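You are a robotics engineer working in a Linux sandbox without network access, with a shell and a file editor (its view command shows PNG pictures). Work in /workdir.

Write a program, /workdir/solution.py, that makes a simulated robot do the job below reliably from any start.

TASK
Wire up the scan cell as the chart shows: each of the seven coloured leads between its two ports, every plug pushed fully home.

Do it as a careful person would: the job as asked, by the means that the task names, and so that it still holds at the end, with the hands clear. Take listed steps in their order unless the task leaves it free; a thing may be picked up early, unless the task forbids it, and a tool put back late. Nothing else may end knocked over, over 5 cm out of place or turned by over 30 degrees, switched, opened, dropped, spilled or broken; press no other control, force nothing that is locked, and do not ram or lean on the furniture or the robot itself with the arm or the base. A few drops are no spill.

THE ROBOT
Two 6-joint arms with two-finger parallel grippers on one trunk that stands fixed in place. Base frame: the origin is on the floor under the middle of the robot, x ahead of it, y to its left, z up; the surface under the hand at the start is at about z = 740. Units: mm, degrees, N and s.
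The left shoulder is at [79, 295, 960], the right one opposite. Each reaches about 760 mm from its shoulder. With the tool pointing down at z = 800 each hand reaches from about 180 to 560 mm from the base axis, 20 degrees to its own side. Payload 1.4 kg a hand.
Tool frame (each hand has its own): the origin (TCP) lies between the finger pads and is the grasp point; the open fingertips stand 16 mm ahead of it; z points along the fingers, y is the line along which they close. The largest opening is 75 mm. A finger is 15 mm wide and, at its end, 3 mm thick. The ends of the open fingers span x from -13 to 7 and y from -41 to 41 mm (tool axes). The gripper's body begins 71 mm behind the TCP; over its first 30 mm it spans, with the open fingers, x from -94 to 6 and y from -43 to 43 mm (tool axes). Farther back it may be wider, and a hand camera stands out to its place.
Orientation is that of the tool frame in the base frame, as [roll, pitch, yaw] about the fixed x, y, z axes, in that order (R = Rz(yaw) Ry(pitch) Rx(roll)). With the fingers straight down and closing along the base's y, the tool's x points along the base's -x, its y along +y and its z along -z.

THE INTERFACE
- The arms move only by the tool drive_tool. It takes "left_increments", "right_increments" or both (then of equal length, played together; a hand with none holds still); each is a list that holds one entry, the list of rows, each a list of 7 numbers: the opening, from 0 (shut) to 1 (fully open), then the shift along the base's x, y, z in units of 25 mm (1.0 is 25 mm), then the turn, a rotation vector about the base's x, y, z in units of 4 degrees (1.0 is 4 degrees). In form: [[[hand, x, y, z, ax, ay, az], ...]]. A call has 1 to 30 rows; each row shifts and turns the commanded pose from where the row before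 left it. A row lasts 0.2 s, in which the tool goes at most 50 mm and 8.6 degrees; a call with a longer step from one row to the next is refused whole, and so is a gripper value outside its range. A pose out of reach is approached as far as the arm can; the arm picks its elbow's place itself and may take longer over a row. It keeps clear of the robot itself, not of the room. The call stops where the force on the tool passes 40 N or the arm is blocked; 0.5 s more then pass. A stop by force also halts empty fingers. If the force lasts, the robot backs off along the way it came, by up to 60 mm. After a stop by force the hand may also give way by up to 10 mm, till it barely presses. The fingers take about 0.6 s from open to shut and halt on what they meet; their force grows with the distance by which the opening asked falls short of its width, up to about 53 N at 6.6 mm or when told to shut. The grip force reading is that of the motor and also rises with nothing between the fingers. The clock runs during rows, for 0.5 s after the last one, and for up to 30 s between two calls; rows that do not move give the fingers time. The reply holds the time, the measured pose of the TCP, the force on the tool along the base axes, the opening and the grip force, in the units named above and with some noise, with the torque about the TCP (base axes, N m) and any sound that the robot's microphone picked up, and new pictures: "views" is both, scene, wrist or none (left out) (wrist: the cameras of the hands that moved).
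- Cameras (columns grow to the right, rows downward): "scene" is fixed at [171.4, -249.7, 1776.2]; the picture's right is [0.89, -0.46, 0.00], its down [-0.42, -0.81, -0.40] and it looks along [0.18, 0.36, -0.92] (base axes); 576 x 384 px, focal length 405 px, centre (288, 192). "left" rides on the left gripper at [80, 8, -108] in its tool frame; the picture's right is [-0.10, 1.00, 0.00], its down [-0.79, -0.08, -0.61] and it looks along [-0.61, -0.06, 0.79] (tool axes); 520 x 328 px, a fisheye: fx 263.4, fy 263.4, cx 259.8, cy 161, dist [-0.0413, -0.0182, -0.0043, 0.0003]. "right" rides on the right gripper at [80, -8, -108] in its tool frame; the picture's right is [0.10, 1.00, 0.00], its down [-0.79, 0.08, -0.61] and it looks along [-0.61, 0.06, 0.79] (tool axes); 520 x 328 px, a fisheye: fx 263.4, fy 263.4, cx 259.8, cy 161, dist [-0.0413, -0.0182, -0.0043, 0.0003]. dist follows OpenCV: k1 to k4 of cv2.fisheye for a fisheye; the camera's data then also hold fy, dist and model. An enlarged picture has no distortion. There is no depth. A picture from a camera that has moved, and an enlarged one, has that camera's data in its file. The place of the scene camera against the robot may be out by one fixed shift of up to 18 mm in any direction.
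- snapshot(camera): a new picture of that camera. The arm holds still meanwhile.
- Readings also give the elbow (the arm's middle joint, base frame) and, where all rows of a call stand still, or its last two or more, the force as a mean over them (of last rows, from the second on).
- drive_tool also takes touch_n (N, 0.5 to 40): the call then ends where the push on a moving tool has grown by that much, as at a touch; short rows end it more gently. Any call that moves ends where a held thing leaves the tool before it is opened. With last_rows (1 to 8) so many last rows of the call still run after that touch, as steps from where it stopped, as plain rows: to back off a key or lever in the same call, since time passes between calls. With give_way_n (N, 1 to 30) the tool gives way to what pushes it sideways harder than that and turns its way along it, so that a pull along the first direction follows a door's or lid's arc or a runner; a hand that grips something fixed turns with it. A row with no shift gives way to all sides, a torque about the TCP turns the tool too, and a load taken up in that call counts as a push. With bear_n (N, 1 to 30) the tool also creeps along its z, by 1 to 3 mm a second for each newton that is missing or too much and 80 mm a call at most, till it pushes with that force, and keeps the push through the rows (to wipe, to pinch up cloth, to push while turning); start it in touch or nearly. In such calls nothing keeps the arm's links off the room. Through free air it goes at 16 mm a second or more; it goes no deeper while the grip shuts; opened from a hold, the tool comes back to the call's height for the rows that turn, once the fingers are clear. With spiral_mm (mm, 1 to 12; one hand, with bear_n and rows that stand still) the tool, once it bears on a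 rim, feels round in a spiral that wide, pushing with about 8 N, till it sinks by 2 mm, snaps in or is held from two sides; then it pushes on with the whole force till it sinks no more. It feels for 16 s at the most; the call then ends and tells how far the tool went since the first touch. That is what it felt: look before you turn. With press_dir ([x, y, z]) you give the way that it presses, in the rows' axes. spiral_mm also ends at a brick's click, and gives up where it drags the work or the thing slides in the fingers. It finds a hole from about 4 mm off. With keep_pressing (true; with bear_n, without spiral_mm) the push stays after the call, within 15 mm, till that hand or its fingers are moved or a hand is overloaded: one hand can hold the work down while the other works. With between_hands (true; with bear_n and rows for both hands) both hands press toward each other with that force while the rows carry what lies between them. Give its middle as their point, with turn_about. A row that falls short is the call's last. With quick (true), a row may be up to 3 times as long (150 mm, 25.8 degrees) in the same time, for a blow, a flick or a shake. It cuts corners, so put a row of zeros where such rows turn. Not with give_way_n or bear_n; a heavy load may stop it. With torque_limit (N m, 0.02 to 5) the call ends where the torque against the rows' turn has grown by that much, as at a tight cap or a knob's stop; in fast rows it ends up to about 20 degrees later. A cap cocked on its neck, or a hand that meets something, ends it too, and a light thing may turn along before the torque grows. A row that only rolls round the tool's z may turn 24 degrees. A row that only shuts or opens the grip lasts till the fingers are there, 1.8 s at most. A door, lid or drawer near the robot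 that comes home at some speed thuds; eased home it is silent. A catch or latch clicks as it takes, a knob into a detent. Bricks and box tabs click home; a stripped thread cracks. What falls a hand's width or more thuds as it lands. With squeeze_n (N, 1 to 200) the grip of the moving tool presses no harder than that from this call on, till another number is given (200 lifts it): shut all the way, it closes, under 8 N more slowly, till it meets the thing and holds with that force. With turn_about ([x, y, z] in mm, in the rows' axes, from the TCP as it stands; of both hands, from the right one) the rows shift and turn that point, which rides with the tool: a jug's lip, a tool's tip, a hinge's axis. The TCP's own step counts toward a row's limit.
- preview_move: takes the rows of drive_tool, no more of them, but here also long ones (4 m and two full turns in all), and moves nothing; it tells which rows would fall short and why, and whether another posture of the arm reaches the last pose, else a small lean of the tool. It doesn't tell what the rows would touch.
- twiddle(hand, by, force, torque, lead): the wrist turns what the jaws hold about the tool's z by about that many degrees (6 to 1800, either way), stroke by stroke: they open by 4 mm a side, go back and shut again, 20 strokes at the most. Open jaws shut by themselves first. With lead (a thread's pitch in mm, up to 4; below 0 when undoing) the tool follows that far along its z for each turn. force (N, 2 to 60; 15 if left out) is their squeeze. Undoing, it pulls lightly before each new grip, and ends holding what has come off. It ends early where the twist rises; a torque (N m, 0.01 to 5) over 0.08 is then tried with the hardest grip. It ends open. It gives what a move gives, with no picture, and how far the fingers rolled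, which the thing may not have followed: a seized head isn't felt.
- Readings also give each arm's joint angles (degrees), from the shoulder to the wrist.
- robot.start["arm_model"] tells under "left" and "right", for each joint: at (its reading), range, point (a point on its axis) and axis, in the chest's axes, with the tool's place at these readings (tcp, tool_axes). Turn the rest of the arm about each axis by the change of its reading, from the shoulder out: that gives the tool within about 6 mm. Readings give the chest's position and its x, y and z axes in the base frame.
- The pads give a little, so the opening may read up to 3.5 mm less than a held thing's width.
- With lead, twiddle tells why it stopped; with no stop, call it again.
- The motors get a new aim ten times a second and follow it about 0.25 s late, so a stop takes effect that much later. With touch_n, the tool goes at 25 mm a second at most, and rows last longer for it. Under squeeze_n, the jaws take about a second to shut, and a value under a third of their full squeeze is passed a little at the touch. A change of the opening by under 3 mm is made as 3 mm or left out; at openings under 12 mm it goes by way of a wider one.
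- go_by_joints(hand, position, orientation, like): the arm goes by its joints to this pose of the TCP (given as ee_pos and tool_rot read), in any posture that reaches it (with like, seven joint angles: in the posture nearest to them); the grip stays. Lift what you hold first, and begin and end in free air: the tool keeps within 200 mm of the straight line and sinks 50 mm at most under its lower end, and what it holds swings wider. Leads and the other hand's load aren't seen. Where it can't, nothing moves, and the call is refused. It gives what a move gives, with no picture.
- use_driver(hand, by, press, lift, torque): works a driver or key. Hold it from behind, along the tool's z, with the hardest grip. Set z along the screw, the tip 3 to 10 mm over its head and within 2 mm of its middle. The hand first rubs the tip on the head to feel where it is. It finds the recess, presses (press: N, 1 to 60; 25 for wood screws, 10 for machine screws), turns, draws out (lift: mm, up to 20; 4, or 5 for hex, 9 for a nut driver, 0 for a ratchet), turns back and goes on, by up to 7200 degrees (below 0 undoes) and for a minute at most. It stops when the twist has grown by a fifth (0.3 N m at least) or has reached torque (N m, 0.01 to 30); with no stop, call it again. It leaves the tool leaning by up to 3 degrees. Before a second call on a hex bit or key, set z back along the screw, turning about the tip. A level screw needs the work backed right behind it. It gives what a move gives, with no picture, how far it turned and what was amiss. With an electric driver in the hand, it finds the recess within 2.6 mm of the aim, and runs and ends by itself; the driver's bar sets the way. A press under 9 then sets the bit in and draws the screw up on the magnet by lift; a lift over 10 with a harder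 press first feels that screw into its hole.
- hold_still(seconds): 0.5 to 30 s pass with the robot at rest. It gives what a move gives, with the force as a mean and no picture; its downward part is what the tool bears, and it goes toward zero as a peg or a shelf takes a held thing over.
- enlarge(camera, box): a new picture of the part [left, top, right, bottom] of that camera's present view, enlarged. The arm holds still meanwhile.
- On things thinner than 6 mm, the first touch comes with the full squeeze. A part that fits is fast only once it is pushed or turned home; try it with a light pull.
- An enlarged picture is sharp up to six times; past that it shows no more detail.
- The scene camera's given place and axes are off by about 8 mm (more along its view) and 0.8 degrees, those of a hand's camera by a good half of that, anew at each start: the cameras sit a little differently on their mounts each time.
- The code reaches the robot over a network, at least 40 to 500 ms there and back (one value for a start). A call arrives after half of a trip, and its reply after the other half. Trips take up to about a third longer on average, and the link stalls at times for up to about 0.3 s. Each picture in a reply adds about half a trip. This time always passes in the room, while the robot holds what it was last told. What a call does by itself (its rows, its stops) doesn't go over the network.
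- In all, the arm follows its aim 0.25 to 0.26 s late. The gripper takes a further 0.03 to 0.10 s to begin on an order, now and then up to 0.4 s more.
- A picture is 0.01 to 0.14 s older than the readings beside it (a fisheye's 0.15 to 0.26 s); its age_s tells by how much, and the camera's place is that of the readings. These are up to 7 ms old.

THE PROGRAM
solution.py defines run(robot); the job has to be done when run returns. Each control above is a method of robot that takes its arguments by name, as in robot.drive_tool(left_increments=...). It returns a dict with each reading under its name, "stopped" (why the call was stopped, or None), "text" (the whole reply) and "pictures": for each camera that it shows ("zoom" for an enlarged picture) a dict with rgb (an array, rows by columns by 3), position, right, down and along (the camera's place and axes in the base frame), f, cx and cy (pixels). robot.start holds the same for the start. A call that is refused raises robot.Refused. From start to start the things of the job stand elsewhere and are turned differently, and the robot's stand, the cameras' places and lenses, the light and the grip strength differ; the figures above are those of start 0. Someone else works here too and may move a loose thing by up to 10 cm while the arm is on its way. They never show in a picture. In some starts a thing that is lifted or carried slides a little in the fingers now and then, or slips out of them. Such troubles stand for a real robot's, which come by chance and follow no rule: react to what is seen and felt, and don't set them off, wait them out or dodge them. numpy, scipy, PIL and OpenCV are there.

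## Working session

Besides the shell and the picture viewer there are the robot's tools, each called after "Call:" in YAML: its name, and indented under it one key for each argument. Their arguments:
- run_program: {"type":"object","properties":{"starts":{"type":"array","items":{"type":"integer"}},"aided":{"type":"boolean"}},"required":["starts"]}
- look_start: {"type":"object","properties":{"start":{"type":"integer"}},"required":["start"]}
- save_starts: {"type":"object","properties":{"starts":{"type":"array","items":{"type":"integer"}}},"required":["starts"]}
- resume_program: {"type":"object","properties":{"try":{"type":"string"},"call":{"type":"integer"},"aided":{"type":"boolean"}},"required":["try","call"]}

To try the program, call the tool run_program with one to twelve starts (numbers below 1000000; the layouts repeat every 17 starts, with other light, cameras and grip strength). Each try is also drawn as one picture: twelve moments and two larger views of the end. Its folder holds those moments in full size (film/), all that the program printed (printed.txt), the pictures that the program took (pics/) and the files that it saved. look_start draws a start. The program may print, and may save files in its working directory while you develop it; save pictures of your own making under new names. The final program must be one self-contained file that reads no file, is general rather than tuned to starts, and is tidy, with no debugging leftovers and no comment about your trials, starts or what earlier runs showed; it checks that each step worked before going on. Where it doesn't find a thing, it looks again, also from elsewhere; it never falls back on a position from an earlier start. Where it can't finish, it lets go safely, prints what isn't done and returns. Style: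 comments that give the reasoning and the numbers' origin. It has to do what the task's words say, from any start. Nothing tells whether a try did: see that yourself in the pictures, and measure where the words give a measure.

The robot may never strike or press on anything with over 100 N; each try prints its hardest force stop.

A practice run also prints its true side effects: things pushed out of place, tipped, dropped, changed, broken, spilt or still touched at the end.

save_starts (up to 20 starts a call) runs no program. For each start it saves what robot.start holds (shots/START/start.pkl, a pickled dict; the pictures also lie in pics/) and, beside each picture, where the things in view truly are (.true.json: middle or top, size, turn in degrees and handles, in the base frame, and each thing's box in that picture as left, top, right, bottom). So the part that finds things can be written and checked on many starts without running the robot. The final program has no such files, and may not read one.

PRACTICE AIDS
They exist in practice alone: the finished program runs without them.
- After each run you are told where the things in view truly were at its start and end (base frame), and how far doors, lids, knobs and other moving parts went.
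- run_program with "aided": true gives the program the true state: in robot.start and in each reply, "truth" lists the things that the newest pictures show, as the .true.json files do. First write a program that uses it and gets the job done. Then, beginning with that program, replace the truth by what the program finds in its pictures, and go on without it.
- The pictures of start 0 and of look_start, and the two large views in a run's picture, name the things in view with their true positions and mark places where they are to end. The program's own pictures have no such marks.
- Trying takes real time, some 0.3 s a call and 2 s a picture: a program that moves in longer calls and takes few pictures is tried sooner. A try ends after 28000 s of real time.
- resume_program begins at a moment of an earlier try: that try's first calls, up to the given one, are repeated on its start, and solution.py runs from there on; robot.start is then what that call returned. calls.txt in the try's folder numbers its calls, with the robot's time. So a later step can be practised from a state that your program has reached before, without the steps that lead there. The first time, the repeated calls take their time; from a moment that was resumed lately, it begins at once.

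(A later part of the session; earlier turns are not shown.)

```bash
cd /workdir; wc -l src/*.py dev/*.py; cat build.sh
```

```text
   160 src/10_head.py
   201 src/20_shapes.py
   295 src/30_view.py
   243 src/40_arm.py
    87 src/45_table.py
   241 src/48_plan.py
   355 src/50_job.py
    39 dev/a1.py
    15 dev/a2.py
    32 dev/a3.py
    39 dev/a4.py
    59 dev/a5.py
    33 dev/a6.py
    37 dev/a7.py
    25 dev/a8.py
    37 dev/base.py
    27 dev/c1.py
    24 dev/cal0.py
    13 dev/d1.py
     8 dev/d2.py
    26 dev/d3.py
    13 dev/d4.py
    21 dev/e1.py
    23 dev/e2.py
    28 dev/e3.py
    20 dev/e4.py
    41 dev/g1.py
    18 dev/h1.py
    32 dev/j1.py
     6 dev/j2.py
    19 dev/j3.py
     9 dev/j4.py
    24 dev/k1.py
    21 dev/lg.py
    16 dev/mont.py
    11 dev/ms.py
     0 dev/none.py
    28 dev/r1.py
    27 dev/s1.py
    34 dev/show.py
  1525 dev/sol.py
     9 dev/t1.py
    61 dev/tail.py
    23 dev/top.py
    24 dev/v0.py
   146 dev/v1.py
    20 dev/v2.py
    38 dev/x1.py
    17 dev/x2.py
    52 dev/x3.py
    15 dev/x4.py
    34 dev/x5.py
    12 dev/x6.py
  4363 total
#!/bin/bash
cd /workdir
if [ $# -gt 0 ]; then cat src/*.py dev/tail.py "$@" > solution.py; else cat src/*.py > solution.py; fi
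cat src/*.py > dev/sol.py
python3 -m py_compile solution.py; date
```

```bash
cd /workdir; cat src/10_head.py src/20_shapes.py
```

```text
"""Wire up the scan cell: seven coloured leads, fourteen plugs.

The arms' readings are degrees off, while a port leaves about 1.5 mm of play.
So everything is measured with the hand cameras, by fitting the known shapes
of the devices, the plugs and the fingers to the edges in a picture.

Places are given in the cell frame: origin on the table under the middle of
the controller's front, x into the devices, y to the left, z up. A plug's
frame lies in the middle of its body, with x toward its nose. Poses are 4 x 4
matrices; units are mm, degrees and N.
"""
from collections import Counter
from copy import copy
from functools import lru_cache
from itertools import combinations, permutations
from typing import NamedTuple

import cv2
import numpy as np
from scipy import fft
from scipy.linalg import block_diag
from scipy.spatial.transform import Rotation


# ---------------------------------------------------------------- the parts
# Sizes were measured by fitting these shapes to close-ups from many sides.

class Device(NamedTuple):
    y: float             # middle of its front, along the row
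    width: float
    pitch: float         # between its ports
    name_height: float   # of the letters on its top
    light: bool          # grey with black print, not dark with white print
    ports: tuple         # from left to right, as labelled


DEVICES = {
    "LINE SENSOR": Device(310, 94.5, 42, 8.64, False, ("DATA", "SYNC")),
    "LIGHT GATE": Device(195, 59.3, 0, 6.21, False, ("OUT",)),
    "SCAN CONTROLLER": Device(0, 254.8, 40, 8.02, True,
                              ("DATA", "SYNC", "GATE", "LAMP", "STAGE", "POWER")),
    "SIGNAL LAMP": Device(-190, 59.3, 0, 5.38, False, ("IN",)),
    "ROTARY STAGE": Device(-295, 94.5, 42, 7.58, False, ("USB", "POWER")),
    "POWER SUPPLY": Device(-415, 94.5, 42, 7.31, True, ("A", "B")),
}
DEVICE_HEIGHT, DEVICE_DEPTH, DEVICE_ROUNDING = 55.7, 74, 2.2
PORT_HEIGHT = 31.5
PORT_Y = {(name, label): d.y + d.pitch * ((len(d.ports) - 1) / 2 - i)
          for name, d in DEVICES.items() for i, label in enumerate(d.ports)}


class Connector(NamedTuple):
    nose: float          # length of the plug's metal part
    rim: tuple           # outer width and height of the port's bright rim
    keyed: bool          # flat, so that it fits in one attitude only


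RJ45 = Connector(13, (14.7, 10.8), True)
USB = Connector(9, (14.9, 7.4), True)
JACK = Connector(14, (6.1, 6.1), False)
BARREL = Connector(10, (8.15, 8.15), False)


class Lead(NamedTuple):
    hue: float           # as an angle from red; black has none
    saturation: float    # the least that it shows, in deep shade or a blurred picture
    connector: Connector
    ports: tuple


# The rows of the chart "SCAN CELL WIRING".
LEADS = {
    "blue": Lead(220, 0.22, RJ45, (("SCAN CONTROLLER", "DATA"), ("LINE SENSOR", "DATA"))),
    "yellow": Lead(50, 0.3, JACK, (("SCAN CONTROLLER", "SYNC"), ("LINE SENSOR", "SYNC"))),
    "green": Lead(128, 0.16, JACK, (("SCAN CONTROLLER", "GATE"), ("LIGHT GATE", "OUT"))),
    "orange": Lead(20, 0.28, JACK, (("SCAN CONTROLLER", "LAMP"), ("SIGNAL LAMP", "IN"))),
    "purple": Lead(270, 0.14, USB, (("SCAN CONTROLLER", "STAGE"), ("ROTARY STAGE", "USB"))),
    "red": Lead(1, 0.28, BARREL, (("SCAN CONTROLLER", "POWER"), ("POWER SUPPLY", "A"))),
    "black": Lead(None, 0, BARREL, (("ROTARY STAGE", "POWER"), ("POWER SUPPLY", "B"))),
}
PORT_COLOUR = {port: colour for colour, lead in LEADS.items() for port in lead.ports}

BODY = np.array([15, 8, 6.5])   # half the length, width and height of any plug's body
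BOOT = 11                       # length of the cone between body and cable
FULL_OPENING = 75
TIP = np.array([5.5, 0, 16])    # tool frame: the fingertips' corner nearest the camera


# ----------------------------------------------------------------- geometry

inv = np.linalg.inv
norm = np.linalg.norm


def pose(rotation, place):
    result = np.eye(4)
    result[:3, :3], result[:3, 3] = rotation, place
    return result


def shift(x=0.0, y=0.0, z=0.0):
    return pose(np.eye(3), (x, y, z))


def turn(x=0.0, y=0.0, z=0.0):
    """The turn by a rotation vector."""
    return pose(cv2.Rodrigues(np.radians(np.array([x, y, z], float)))[0], (0, 0, 0))


def twist(six):
    """The pose with this shift (first three) and rotation vector (last three)."""
    return shift(*six[:3]) @ turn(*six[3:])


def untwist(T):
    return np.r_[T[:3, 3], Rotation.from_matrix(T[:3, :3]).as_rotvec(degrees=True)]


def between(a, b):
    """The shift and the rotation vector, along fixed axes, from pose a to pose b."""
    return np.r_[(b - a)[:3, 3], untwist(b @ inv(a))[3:]]


def moved(T, way):
    """The inverse of between: the pose that lies this way from T."""
    return pose((turn(*way[3:]) @ T)[:3, :3], T[:3, 3] + way[:3])


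def hinge(point, axis, angle):
    rotation = cv2.Rodrigues(axis * np.radians(angle))[0]
    return pose(rotation, point - rotation @ point)


def apply(T, points):
    return np.asarray(points, float) @ T[:3, :3].T + T[:3, 3]


def unit(v):
    return v / np.maximum(norm(v, axis=-1, keepdims=True), 1e-9)


def heading(T):
    return np.degrees(np.arctan2(T[1, 0], T[0, 0]))


def flat(T):
    """The frame on the table under T, with its heading."""
    return shift(*T[:2, 3]) @ turn(z=heading(T))


def hand_pose(tip, yaw, lean):
    """The tool with its fingertips at tip, pointing down and, by lean, ahead."""
    return shift(*tip) @ turn(z=yaw) @ turn(y=180 - lean) @ shift(*-TIP)


def home_pose(port):
    """Where a plug is when its body meets the device's front."""
    return shift(-BODY[0], PORT_Y[port], PORT_HEIGHT)


# ------------------------------------------------------------------- shapes
# A shape is a table of edge points, one in a row: place (3), direction of
# the edge (3), way to its brighter side (3; zero where unknown).

def edges(points, along, bright):
    ones = np.ones((len(points), 3))
    return np.c_[points, along * ones, bright * ones]


def grid(xs, ys, zs):
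    return np.stack(np.meshgrid(xs, ys, zs, indexing="ij"), -1).reshape(-1, 3).astype(float)


def arc(cx, cy, rx, ry, start, end):
    a = np.radians(np.linspace(start, end, 24))
    return list(zip(cx + rx * np.cos(a), cy + ry * np.sin(a)))


def stem(x):
    return [(x, -9), (x, 109)]


# The labels' bold sans-serif capitals, 100 high: advance and pen strokes.
GLYPHS = {
    " ": (40, []),
    "A": (105, [[(12, -6), (52.5, 106), (93, -6)], [(30, 33), (75, 33)]]),
    "B": (105, [stem(20), [(20, 92), *arc(58, 72, 24, 20, 90, -90), (20, 52),
                           *arc(60, 30, 28, 22, 90, -90), (20, 8)]]),
    "C": (105, [arc(56, 50, 39.5, 43.3, 35, 325)]),
    "D": (105, [stem(20), [(20, 92), *arc(48, 50, 40.5, 42, 90, -90), (20, 8)]]),
    "E": (97, [stem(20), [(20, 92), (80, 92)], [(20, 50.6), (76, 50.6)], [(20, 8), (83, 8)]]),
    "G": (113, [[*arc(57, 50, 40.5, 43.3, 38, 305), (94, 20), (94, 44.6), (69, 44.6)]]),
    "H": (105, [stem(20), stem(85), [(20, 51.5), (85, 51.5)]]),
    "I": (40, [stem(20)]),
    "L": (89, [stem(20), [(20, 8), (76, 8)]]),
    "M": (121, [stem(19.5), stem(101.5), [(24, 106), (60.5, -4), (97, 106)]]),
    "N": (105, [stem(19.5), stem(85.5), [(20, 104), (85, -4)]]),
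    "O": (113, [arc(56.5, 50, 40, 43.3, 0, 360)]),
    "P": (97, [stem(20), [(20, 92), *arc(55, 67.6, 26.5, 24.4, 90, -90), (20, 43.2)]]),
    "R": (105, [stem(20), [(20, 92), *arc(60, 69, 26.5, 23, 90, -90), (20, 46)],
                [(62, 44), (94, -6)]]),
    "S": (97, [[*arc(48.5, 72, 30, 21.5, 15, 255), *arc(48, 28.5, 33, 22, 75, -165)]]),
    "T": (89, [stem(44.4), [(10, 92), (79, 92)]]),
    "U": (105, [[(19, 109), *arc(52.3, 37, 33.3, 30.4, 180, 360), (85.6, 109)]]),
    "W": (137, [[(9, 106), (38.5, -4), (68.6, 104), (99, -4), (128, 106)]]),
    "Y": (97, [[(10, 106), (48.5, 44), (87, 106)], [(48.5, 44), (48.5, -9)]]),
}
KERNING = {"AT": -11, "TA": -11, "LY": -13, "RY": -5, "L ": -3, "Y ": -3}


def typeset(text):
    """The text in ink, 100 px high in a margin of 20, with its foot in row 20."""
    x, strokes = 0, []
    for i, letter in enumerate(text):
        advance, lines = GLYPHS[letter]
        strokes += [np.round((np.array(line) + (x + 20, 20)) * 8).astype(np.int32)
                    for line in lines]
        x += advance + KERNING.get(text[i:i + 2], 0)
    ink = np.zeros((141, x + 41), np.uint8)
    cv2.polylines(ink, strokes, False, 255, 1, shift=3)
    ink = cv2.dilate(ink, cv2.getStructuringElement(cv2.MORPH_ELLIPSE, (21, 17)))
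    ink[:20] = ink[121:] = 0
    return ink


def print_edges(text, middle, up, height, contrast):
    """The outline of a printed text; contrast is 1 for light ink, -1 for dark."""
    ink = typeset(text)
    axes = np.array([(0, -1, 0), up], float)
    parts = []
    for contour in cv2.findContours(ink, cv2.RETR_LIST, cv2.CHAIN_APPROX_NONE)[0]:
        c = contour[:, 0] - (np.array(ink.shape[::-1]) - 1) / 2
        ahead, behind = unit(np.roll(c, -6, 0) - c), unit(c - np.roll(c, 6, 0))
        keep = (np.sum(ahead * behind, 1) > 0.9) & (np.arange(len(c)) % 20 == 10)   # no corners
        along = unit(ahead + behind)[keep]
        parts.append(edges(middle + c[keep] @ axes * height / 100, along @ axes,
                           contrast * (along[:, ::-1] * (1, -1)) @ axes))
    return np.vstack(parts)


def box_outline(half, rounding, eye, spacing):
    """The silhouette of a rounded box about the origin, as seen from eye."""
    core = np.asarray(half) - rounding
    parts = []
    for axis, along in enumerate(np.eye(3)):
        for signs in ((-1, -1), (-1, 1), (1, -1), (1, 1)):
            out = np.insert(signs, axis, 0)
            if np.sum((eye - out * core) * out > 0) == 1:   # one of its two faces shows
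                count = int(2 * core[axis] / spacing)
                points = out * core + np.linspace(-1, 1, count)[:, None] * along * core
                normal = unit(np.cross(along, points - eye))
                normal *= np.sign(normal @ out)[:, None]
                parts.append(edges(points + rounding * normal, along, normal))
    return np.vstack(parts)


@lru_cache(None)
def device_markings(name):
    """A device's port rims and labels: those on its front, and those on its top."""
    device = DEVICES[name]
    contrast = -1 if device.light else 1
    off_centre = 0.23   # all print lies this much to the left
    front = []
    top = [print_edges(name, (22.5, device.y + off_centre, DEVICE_HEIGHT), (1, 0, 0),
                       device.name_height, contrast)]
    for label in device.ports:
        y = PORT_Y[name, label]
        height = {"POWER": 5.97, "STAGE": 6.82}.get(label, 8.05)   # long words are set smaller
        front.append(print_edges(label, (0, y + off_centre, 14.8), (0, 0, 1), height, contrast))
        top.append(print_edges(label, (9, y + off_centre, DEVICE_HEIGHT), (1, 0, 0),
                               height, contrast))
        connector = LEADS[PORT_COLOUR[name, label]].connector
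        if connector.keyed:
            out = np.repeat([(0, 1, 0), (0, 0, 1), (0, -1, 0), (0, 0, -1)], 6, 0)
            ring = out + out[:, [0, 2, 1]] * np.tile(np.linspace(-0.7, 0.7, 6), 4)[:, None]
        else:
            ring = out = np.c_[np.zeros(24), arc(0, 0, 1, 1, 0, 345)]
        # On grey the 0.95 mm rim does not show, but the darker hole in it does.
        half = np.r_[0, connector.rim] / 2 - 0.95 * device.light
        front.append(edges((0, y, PORT_HEIGHT) + ring * half, np.cross(out, (1, 0, 0)),
                           -contrast * out))
    return np.vstack(front), np.vstack(top)


def row_shape(eye):
    """The six devices as seen from eye."""
    parts = []
    for name, device in DEVICES.items():
        half = np.array([DEVICE_DEPTH, device.width, DEVICE_HEIGHT]) / 2
        middle = np.array([half[0], device.y, half[2]])
        box = box_outline(half, DEVICE_ROUNDING, eye - middle, 1.5)
        box[:, :3] += middle
        if device.light:
            box[:, 6:9] = 0   # may be lighter or darker than the table
        # Farther back, flanges, fins and fittings break the outline.
        parts.append(box[(box[:, 0] < 4) | ((box[:, 0] < 40) & (box[:, 2] > half[2]))])
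        front, top = device_markings(name)
        parts.append(front)
        if eye[2] - DEVICE_HEIGHT > 0.25 * abs(eye[0]):   # at a flatter view the top smears
            parts.append(top)
    return np.vstack(parts)


def plug_shape(eye):
    """A plug's body and boot as seen from eye. The nose mirrors its surroundings,
    so it has no edges to rely on."""
    body = box_outline(BODY - 0.18, 1.8, eye, 0.8)   # its rounded edges fade out this much early
    ray = unit(body[:, :3] - eye)
    nearest = body[:, :3] - ray * (np.sum(body[:, 1:3] * ray[:, 1:], 1)
                                   / np.sum(ray[:, 1:] ** 2, 1))[:, None]
    parts = [body[(norm(nearest[:, 1:], axis=1) > 5) | (nearest[:, 0] > 3 - BODY[0])]]
    across = unit(np.cross((1, 0, 0), eye))
    part = np.linspace(0.1, 0.9, 10)[:, None]
    for out in (across, -across):
        points = (BODY[0] + part * BOOT) * np.array([-1, 0, 0]) + out * (4.7 - 1.7 * part)
        ray = unit(points - eye)
        cuts = np.sort([(s * (BODY + 0.5) - points) / (ray + 1e-9) for s in (-1, 1)], 0)
        beside_body = cuts[0].max(1) > cuts[1].min(1)
        parts.append(edges(points[beside_body], unit(points[1] - points[0]), out))
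    return np.vstack(parts)


PLUG_HULL = np.vstack([grid((-16, 16), (-9, 9), (-7.5, 7.5)), grid((-30, 27), (-4, 4), (-3, 3))])
PLUG_CORE = np.vstack([grid(range(-12, 13, 4), (-5, 0, 5), 0), grid(range(-28, -15, 2), 0, 0)])
PLUG_TAIL = grid(range(-34, -21, 2), 0, 0)

# A finger's outline as its camera sees it, from the front edge of the pad round
# the tip to the outer ridge: tool frame, with y counted outward from the pad.
FINGER = np.array([(-26, 0, -11), (-16.5, 0, 2), (-5.5, 0, 15.5), (5.5, 0, 16),
                   (5.5, 2.4, 16), (5.2, 6.7, -11), (8.4, 23.5, -52.7)])


def open_fingers_shape(_eye):
    parts = []
    for side in (1, -1):
        line = (FINGER + (0, FULL_OPENING / 2, 0)) * (1, side, 1)
        outward = [(-1, 0, 1), (-1, 0, 1), (0, 0, 1), (0, 0, 1), (0, side, 0), (0, side, 0)]
        for a, b, out in zip(line, line[1:], outward):
            parts.append(edges(np.linspace(a, b, 22)[3:-3], unit(b - a), np.array(out)))
    return np.vstack(parts)


def hand_hulls(opening):
    """Convex point sets, in the tool frame, that cover the hand in its own camera."""
    root = np.array([(15, 20, -67), (12, 0, -67), (-66, 0, -67), (-10, 34, -67), (8, 0, -11)])
    hulls = [(piece + (0, opening / 2, 0)) * (1, side, 1) for side in (1, -1)
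             for piece in (np.vstack([FINGER[:6], root[4:]]), np.vstack([FINGER[[0, 5, 6]], root]))]
    return hulls + [grid((-94, 15), range(-60, 61, 20), (-66, -130))]


@lru_cache(None)
def hand_surface(opening):
    """Points all over the fingers, the gripper's body and the camera, in the tool frame."""
    z = np.r_[16:-12:-3, -16:-70:-6]
    front = np.interp(z, (-70, -13, 2, 16), (-67, -27.5, -16.5, -5.5))
    ridge = np.interp(z, FINGER[:3:-1, 2], FINGER[:3:-1, 1])
    finger = np.vstack([np.c_[front + part * (TIP[0] - front), opening / 2 + y, z]
                        for part in (0, 0.5, 1) for y in (0 * z, 2.4 + part * (ridge - 2.4))])
    return np.vstack([finger, finger * (1, -1, 1), grid((-94, -44, 6), (-45, 45), (-71, -110)),
                      grid((40, 70, 105), (-30, 0, 30), (-90, -130))])
```

```bash
cd /workdir; cat src/30_view.py
```

```text
# ----------------------------------------------------------------- pictures

class Fit(NamedTuple):
    offset: np.ndarray   # the twist from the expected pose
    spread: np.ndarray   # its covariance
    match: float         # share of the shape's visible edge points that the picture has
    seen: int            # number of visible edge points


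class Plug(NamedTuple):
    colour: str
    pose: np.ndarray
    score: float         # from 0 to 1: how well its outline and its colour match


def sample(image, pixels):
    """The image at an array of pixels with two leading axes."""
    if not pixels.size:
        return np.zeros(pixels.shape[:2])
    return cv2.remap(image, pixels.astype(np.float32), None, cv2.INTER_LINEAR,
                     borderMode=cv2.BORDER_REPLICATE)


def blur(image, width):
    return cv2.GaussianBlur(image, (0, 0), width)


def variances(*deviations):
    return np.diag(np.square(deviations))


def ramp(value, zero, one):
    return np.clip((value - zero) / (one - zero), 0, 1)


class View:
    """A picture from a hand camera. Its attribute camera is the camera's pose."""

    def __init__(self, picture, camera, mount, opening):
        self.camera = camera
        self.focal = picture["f"]
        self.centre = np.array([picture["cx"], picture["cy"]]) - 0.5
        # The lightest quarter of any picture is white table or grey housing.
        rgb = blur(np.float32(picture["rgb"]), 0.8)
        least = rgb.min(2)
        white = np.median(rgb[least >= np.percentile(least, 75)], 0) + 1
        self.rgb = rgb * (white.mean() / white)
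        self.chroma = self.rgb @ np.complex64(np.exp(2j * np.pi * np.arange(3) / 3))
        self.grey = self.rgb.mean(2)
        self.saturation = np.abs(self.chroma) / (3 * self.grey + 15)
        # The square root evens out the grain between light and shade.
        self.tone = np.sqrt(self.rgb + 4) / 4
        self.free = np.pad(np.ones(np.subtract(self.grey.shape, 6), np.uint8), 3)
        self.layers = {}
        for hull in hand_hulls(opening):
            self.hide(apply(camera @ inv(mount), hull))

    def project(self, points):
        """Pixels of points in the camera's frame."""
        return points[..., :2] / np.maximum(points[..., 2:], 1) * self.focal + self.centre

    def pixels(self, points):
        """Pixels of points in the cell frame."""
        return self.project(apply(inv(self.camera), points))

    def hide(self, points):
        """Leave the convex hull of these points out of all further fits."""
        hull = cv2.convexHull(np.round(self.pixels(points)).astype(np.int32))
        cv2.fillConvexPoly(self.free, hull, 0)

    def without(self, poses):
        """A copy in which the plugs at these poses are hidden."""
        view = copy(self)
        view.free = self.free.copy()
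        for T in poses:
            view.hide(apply(T, PLUG_HULL))
        return view

    def layer(self, colour):
        """Two images of one lead: in the first it is darker than its surroundings and has
        true edges; the second is 1 on it and 0 elsewhere."""
        if colour not in self.layers:
            self.layers[colour] = (self.black_layer() if LEADS[colour].hue is None
                                   else self.hue_layer(LEADS[colour]))
        return self.layers[colour]

    def hue_layer(self, lead):
        # Each pixel is taken as a mix of grey and the two nearest of the leads' hues. So
        # shadows and all the other leads count as nothing.
        gaps = np.radians([(other.hue - lead.hue) % 360 for other in LEADS.values()
                           if other.hue not in (None, lead.hue)])
        turned = self.chroma * np.complex64(np.exp(-1j * np.radians(lead.hue)))
        slant = np.float32(np.where(turned.imag > 0, np.tan(gaps.min()), np.tan(gaps.max())))
        amount = np.maximum(turned.real - turned.imag / slant, 0)
        return (-amount / (8 * np.sqrt(cv2.blur(self.grey, (21, 21)) + 4)),
                ramp(self.saturation / lead.saturation, 0.35, 0.85)
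                * ramp(amount / (np.abs(self.chroma) + 0.1), 0.4, 0.6))

    def black_layer(self):
        # The hand's shadow is as dark as a black plug in the light, but wider than two
        # plugs side by side. Against its surroundings black has a third of the light.
        value = self.rgb.max(2)
        size = int(40 * self.focal * abs(self.camera[2, 2] / self.camera[2, 3])) // 2 * 2 + 1
        ground = cv2.morphologyEx(blur(value, 1.5), cv2.MORPH_CLOSE, np.ones((size, size)))
        return (np.sqrt(value + 4) / 4,
                ramp(value / (ground + 1), 0.5, 0.3) * ramp(self.saturation, 0.18, 0.1))

    def cover(self, colour, points):
        """How surely each point shows the colour, from 0 to 1; NaN where it is hidden."""
        pixels = self.pixels(points)
        return np.where(sample(self.free, pixels), sample(self.layer(colour)[1], pixels), np.nan)

    def draw(self, shape, T):
        """The visible edge points of a shape at the pose T in the camera's frame: their
        places, pixels, normals toward the bright side, and whether that side is known."""
        table = shape(inv(T)[:3, 3])
        points = apply(T, table[:, :3])
        pixels = self.project(points)
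        keep = (sample(self.free, pixels[None])[0] > 0) & (points[:, 2] > 20)
        table, points, pixels = table[keep], points[keep], pixels[keep]
        along, bright = (self.project(points + 0.1 * table[:, i:i + 3] @ T[:3, :3].T) - pixels
                         for i in (3, 6))
        normals = unit(along)[:, ::-1] * (-1, 1)
        normals[np.sum(normals * bright, 1) < 0] *= -1
        return table[:, :3], pixels, normals, table[:, 6:].any(1)

    def search(self, image, shape, guesses, reach, coarse):
        """Slide each guessed pose over the picture by up to reach pixels, in steps of
        coarse, to where the edge directions agree most. Gives the poses, best first."""
        drawings = [(T, *self.draw(shape, T)) for T in guesses]
        drawings = [drawing for drawing in drawings if len(drawing[1]) >= 20]
        if not drawings:
            return []
        covered = np.vstack([drawing[2] for drawing in drawings])
        low = np.maximum(covered.min(0) - reach - 3 * coarse, 0).astype(int)
        high = (covered.max(0) + reach + 3 * coarse).astype(int)
        small = cv2.resize(image[low[1]:high[1], low[0]:high[0]], None, fx=1 / coarse,
                           fy=1 / coarse, interpolation=cv2.INTER_AREA)
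        dy, dx = np.gradient(blur(small, 0.7))
        slope = np.hypot(dx, dy) + 1e-6
        way, strength = (dx + 1j * dy) / slope, slope / (slope + 0.04)
        steps = int(reach / coarse)
        size = [fft.next_fast_len(max(n, steps) + steps + 1) for n in small.shape]
        # Squaring a direction makes it the same as its opposite.
        spectra = fft.fft2([strength * way, strength * way ** 2], size)
        found = []
        for T, places, pixels, normals, signed in drawings:
            u, v = np.round((pixels - low + 0.5) / coarse - 0.5).astype(int).T
            normal = normals @ (1, 1j)
            marks = np.zeros_like(spectra)
            np.add.at(marks, (1 - signed, v, u), np.where(signed, normal, normal ** 2))
            score = fft.ifft2(np.sum(spectra * fft.fft2(marks).conj(), 0)).real
            score = np.roll(score, (steps, steps), (0, 1))[:2 * steps + 1, :2 * steps + 1]
            best = np.unravel_index(score.argmax(), score.shape)
            depth = apply(T, places)[:, 2].mean()
            slide = (np.array(best[::-1]) - steps) * coarse / self.focal * depth
            found.append((score[best] / (len(places) + 20), shift(*slide) @ T))
        return [T for _, T in sorted(found, key=lambda item: -item[0])]

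    def scale(self, T):
        """Pixels to the mm at a pose."""
        return self.focal / max((inv(self.camera) @ T)[2, 3], 60)

    def slide(self, image, guesses, reach):
        """The same as search for a plug, with poses in the cell frame and reach in mm."""
        scale = self.scale(guesses[0])
        found = self.search(image, plug_shape, inv(self.camera) @ guesses, reach * scale,
                            int(0.7 * scale + 1))
        return [self.camera @ T for T in found]

    def raised(self, T, z):
        """The pose T, moved along its line of sight to the height z."""
        ray = (self.camera - T)[:3, 3]
        return shift(*ray * (z - T[2, 3]) / ray[2]) @ T


def nearest_edges(image, pixels, normals, signed, reach):
    """For each pixel, the way along its normal to the likeliest edge, and from 0 to 1
    how clear that edge is (the grain makes slopes of up to about 0.025)."""
    ways = np.arange(-np.ceil(reach) - 1.5, np.ceil(reach) + 2)
    lines = pixels[:, None] + normals[:, None] * ways[:, None]
    aside = 1.5 * (normals[:, ::-1] * (1, -1))[:, None]
    slope = np.diff(sum(sample(image, lines + k * aside) for k in (-1, 0, 1)) / 3)
    slope = np.where(signed[:, None], slope, np.abs(slope))
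    before, here, after = slope[:, :-2], slope[:, 1:-1], slope[:, 2:]
    ways = ways[1:-2] + 0.5
    peak = np.maximum(here, 0) * (here >= before) * (here > after)
    best = np.argmax(peak / (peak + 0.05) * np.exp(-0.5 * (ways / reach) ** 2), 1)
    before, here, after, peak = (a[np.arange(len(best)), best] for a in (before, here, after, peak))
    summit = 0.5 * (before - after) / np.minimum(before - 2 * here + after, -1e-9)
    return ways[best] + np.clip(summit, -0.5, 0.5), peak ** 2 / (peak ** 2 + 0.025 ** 2)


def refine(sights, shape, prior, offset):
    """Pull a shape onto the nearest edges in one or more pictures. A sight consists of a view,
    its image, place(offset), which gives the shape's pose in the camera's frame, and the reach
    in pixels for each round. prior is the covariance of offset about zero."""
    # A seventh unknown is how far the light bleeds into the dark: about half a pixel.
    firmness = inv(block_diag(prior, 0.5 ** 2))
    for stage in range(len(sights[0][3])):
        rows = []
        for view, image, place, reaches in sights:
            places, pixels, normals, signed = view.draw(shape, place(offset))
            varied = [view.project(apply(place(offset + step), places)) for step in 0.01 * np.eye(6)]
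            rows.append(np.column_stack([
                np.sum((varied - pixels) * normals, 2).T / 0.01, signed,
                *nearest_edges(image, pixels, normals, signed, reaches[stage]),
                np.full(len(places), reaches[stage])]))
        rows = np.vstack(rows)
        if len(rows) < 20:
            return Fit(offset, prior, 0.0, 0)
        slope, (gap, trust, reach) = rows[:, :7], rows[:, 7:].T
        step = np.zeros(7)
        for _ in range(5):
            # Far edges belong to something else. Neighbours share their errors, so
            # each counts as uncertain by the whole reach.
            miss = gap - slope @ step
            weight = trust / (1 + (miss / (0.4 * reach)) ** 2) ** 2 / reach ** 2
            spread = inv(slope.T * weight @ slope + firmness)
            step = spread @ (slope.T * weight @ gap - firmness[:, :6] @ offset)
        offset = offset + step[:6]
    match = np.mean(trust * (np.abs(gap - slope @ step) < 0.7 * reach))
    return Fit(offset, spread[:6, :6], match, len(rows))


def occupied(views, colour, points):
    """From 0 to 1, whether a lead is at each point: all cameras that see it show so."""
    return np.nan_to_num(np.fmin.reduce([view.cover(colour, points) for view in views]))


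def shows(views, colour, T, points=PLUG_CORE):
    """From 0 to 1, whether a plug at this pose would have the colour."""
    cover = np.array([view.cover(colour, apply(T, points)[None]) for view in views])
    return np.nansum(cover) / max(np.isfinite(cover).sum(), 1)


def fit_plug(views, colour, guesses, prior, aloft=False):
    """The plug that best matches the pictures near one of the guessed poses. prior is the
    covariance of its shift and turn from there."""
    # Aloft between the fingers its top is too dark to show colour, but no shadow joins it.
    images = [view.tone.min(2) if aloft else view.layer(colour)[0] for view in views]
    plugs = [Plug(colour, np.eye(4), 0.0)]
    for guess in guesses:
        sights = [(view, image, lambda x, T=inv(view.camera) @ guess: T @ twist(x),
                   np.maximum(1.5, view.scale(guess) * np.array([3, 2, 1.4, 1, 0.6, 0.4])))
                  for view, image in zip(views, images) if shows([view], colour, guess) > 0]
        if sights:
            fit = refine(sights, plug_shape, prior, np.zeros(6))
            T = guess @ twist(fit.offset)
            # The body looks the same from both ends: only the cable tells them apart.
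            score = (fit.match * min(1, fit.seen / 60) * min(1, shows(views, colour, T) + 0.2)
                     * (0.6 + 0.4 * ramp(shows(views, colour, T, PLUG_TAIL), 0.2, 0.7)))
            plugs.append(Plug(colour, T, score - 0.003 * fit.offset @ inv(prior) @ fit.offset))
    return max(plugs, key=lambda plug: plug.score)


def locate(views, view, colour, guesses, reach):
    """The plug that one of the views shows up to reach mm from a guessed pose."""
    found = view.slide(view.layer(colour)[0], guesses, reach)[:3]
    lying = fit_plug(views, colour, [flat(view.raised(T, BODY[2])) @ shift(z=BODY[2]) for T in found],
                     variances(5, 5, 0.5, 1, 1, 10))
    if lying.score > 0.8:
        return lying
    # It may rest on other leads, or its cable may have rolled it over.
    starts = [view.raised(T, z) @ turn(z=yaw) @ turn(y=pitch) for T in found for yaw in (0, 180)
              for z in (8, 12, 17, 23, 31) for pitch in (0, -18, 18)]
    starts.sort(key=lambda T: -shows(views, colour, T, np.vstack([PLUG_CORE, PLUG_TAIL])))
    tilted = fit_plug(views, colour, [T @ turn(x=roll) for T in starts[:4] for roll in (0, 45, 90, -45)],
                      variances(5, 5, 5, 20, 10, 10))
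    doubt = 0.05 + 0.008 * abs(tilted.pose[2, 3] - 8)   # the freer fit always matches a bit better
    return tilted if tilted.score - doubt > lying.score and tilted.pose[2, 3] > 4 else lying


def find_plug(views, colour):
    """The likeliest plug of a colour, anywhere on the table."""
    xs, ys = range(-360, -2), range(-640, 580)
    plane = grid(xs, ys, BODY[2]).reshape(len(xs), len(ys), 3)
    best = Plug(colour, np.eye(4), 0.0)
    for view in views:
        # A body is 16 mm wide; a cable has 4, and two side by side have 8. Gaps of a cable's
        # width count half, as one may lie across the body.
        mask = np.uint8(view.cover(colour, plane) > 0.5)
        closed = cv2.morphologyEx(mask, cv2.MORPH_CLOSE, np.ones((7, 7)))
        depth = sum(cv2.distanceTransform(m, cv2.DIST_L2, 5) for m in (mask, closed)) / 2
        depth[cv2.dilate(depth, np.ones((41, 41))) > 21] = 0   # a device or the floor
        points, depth = plane[depth > 4.8], depth[depth > 4.8]
        for _ in range(4):
            if best.score > 0.75 or not depth.any():
                break
            middle = points[depth.argmax()]
            depth *= norm(points - middle, axis=1) > 16
            guesses = [shift(*middle) @ turn(z=yaw) for yaw in range(0, 360, 15)]
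            best = max(best, locate(views, view, colour, guesses, 16), key=lambda plug: plug.score)
    return best
```

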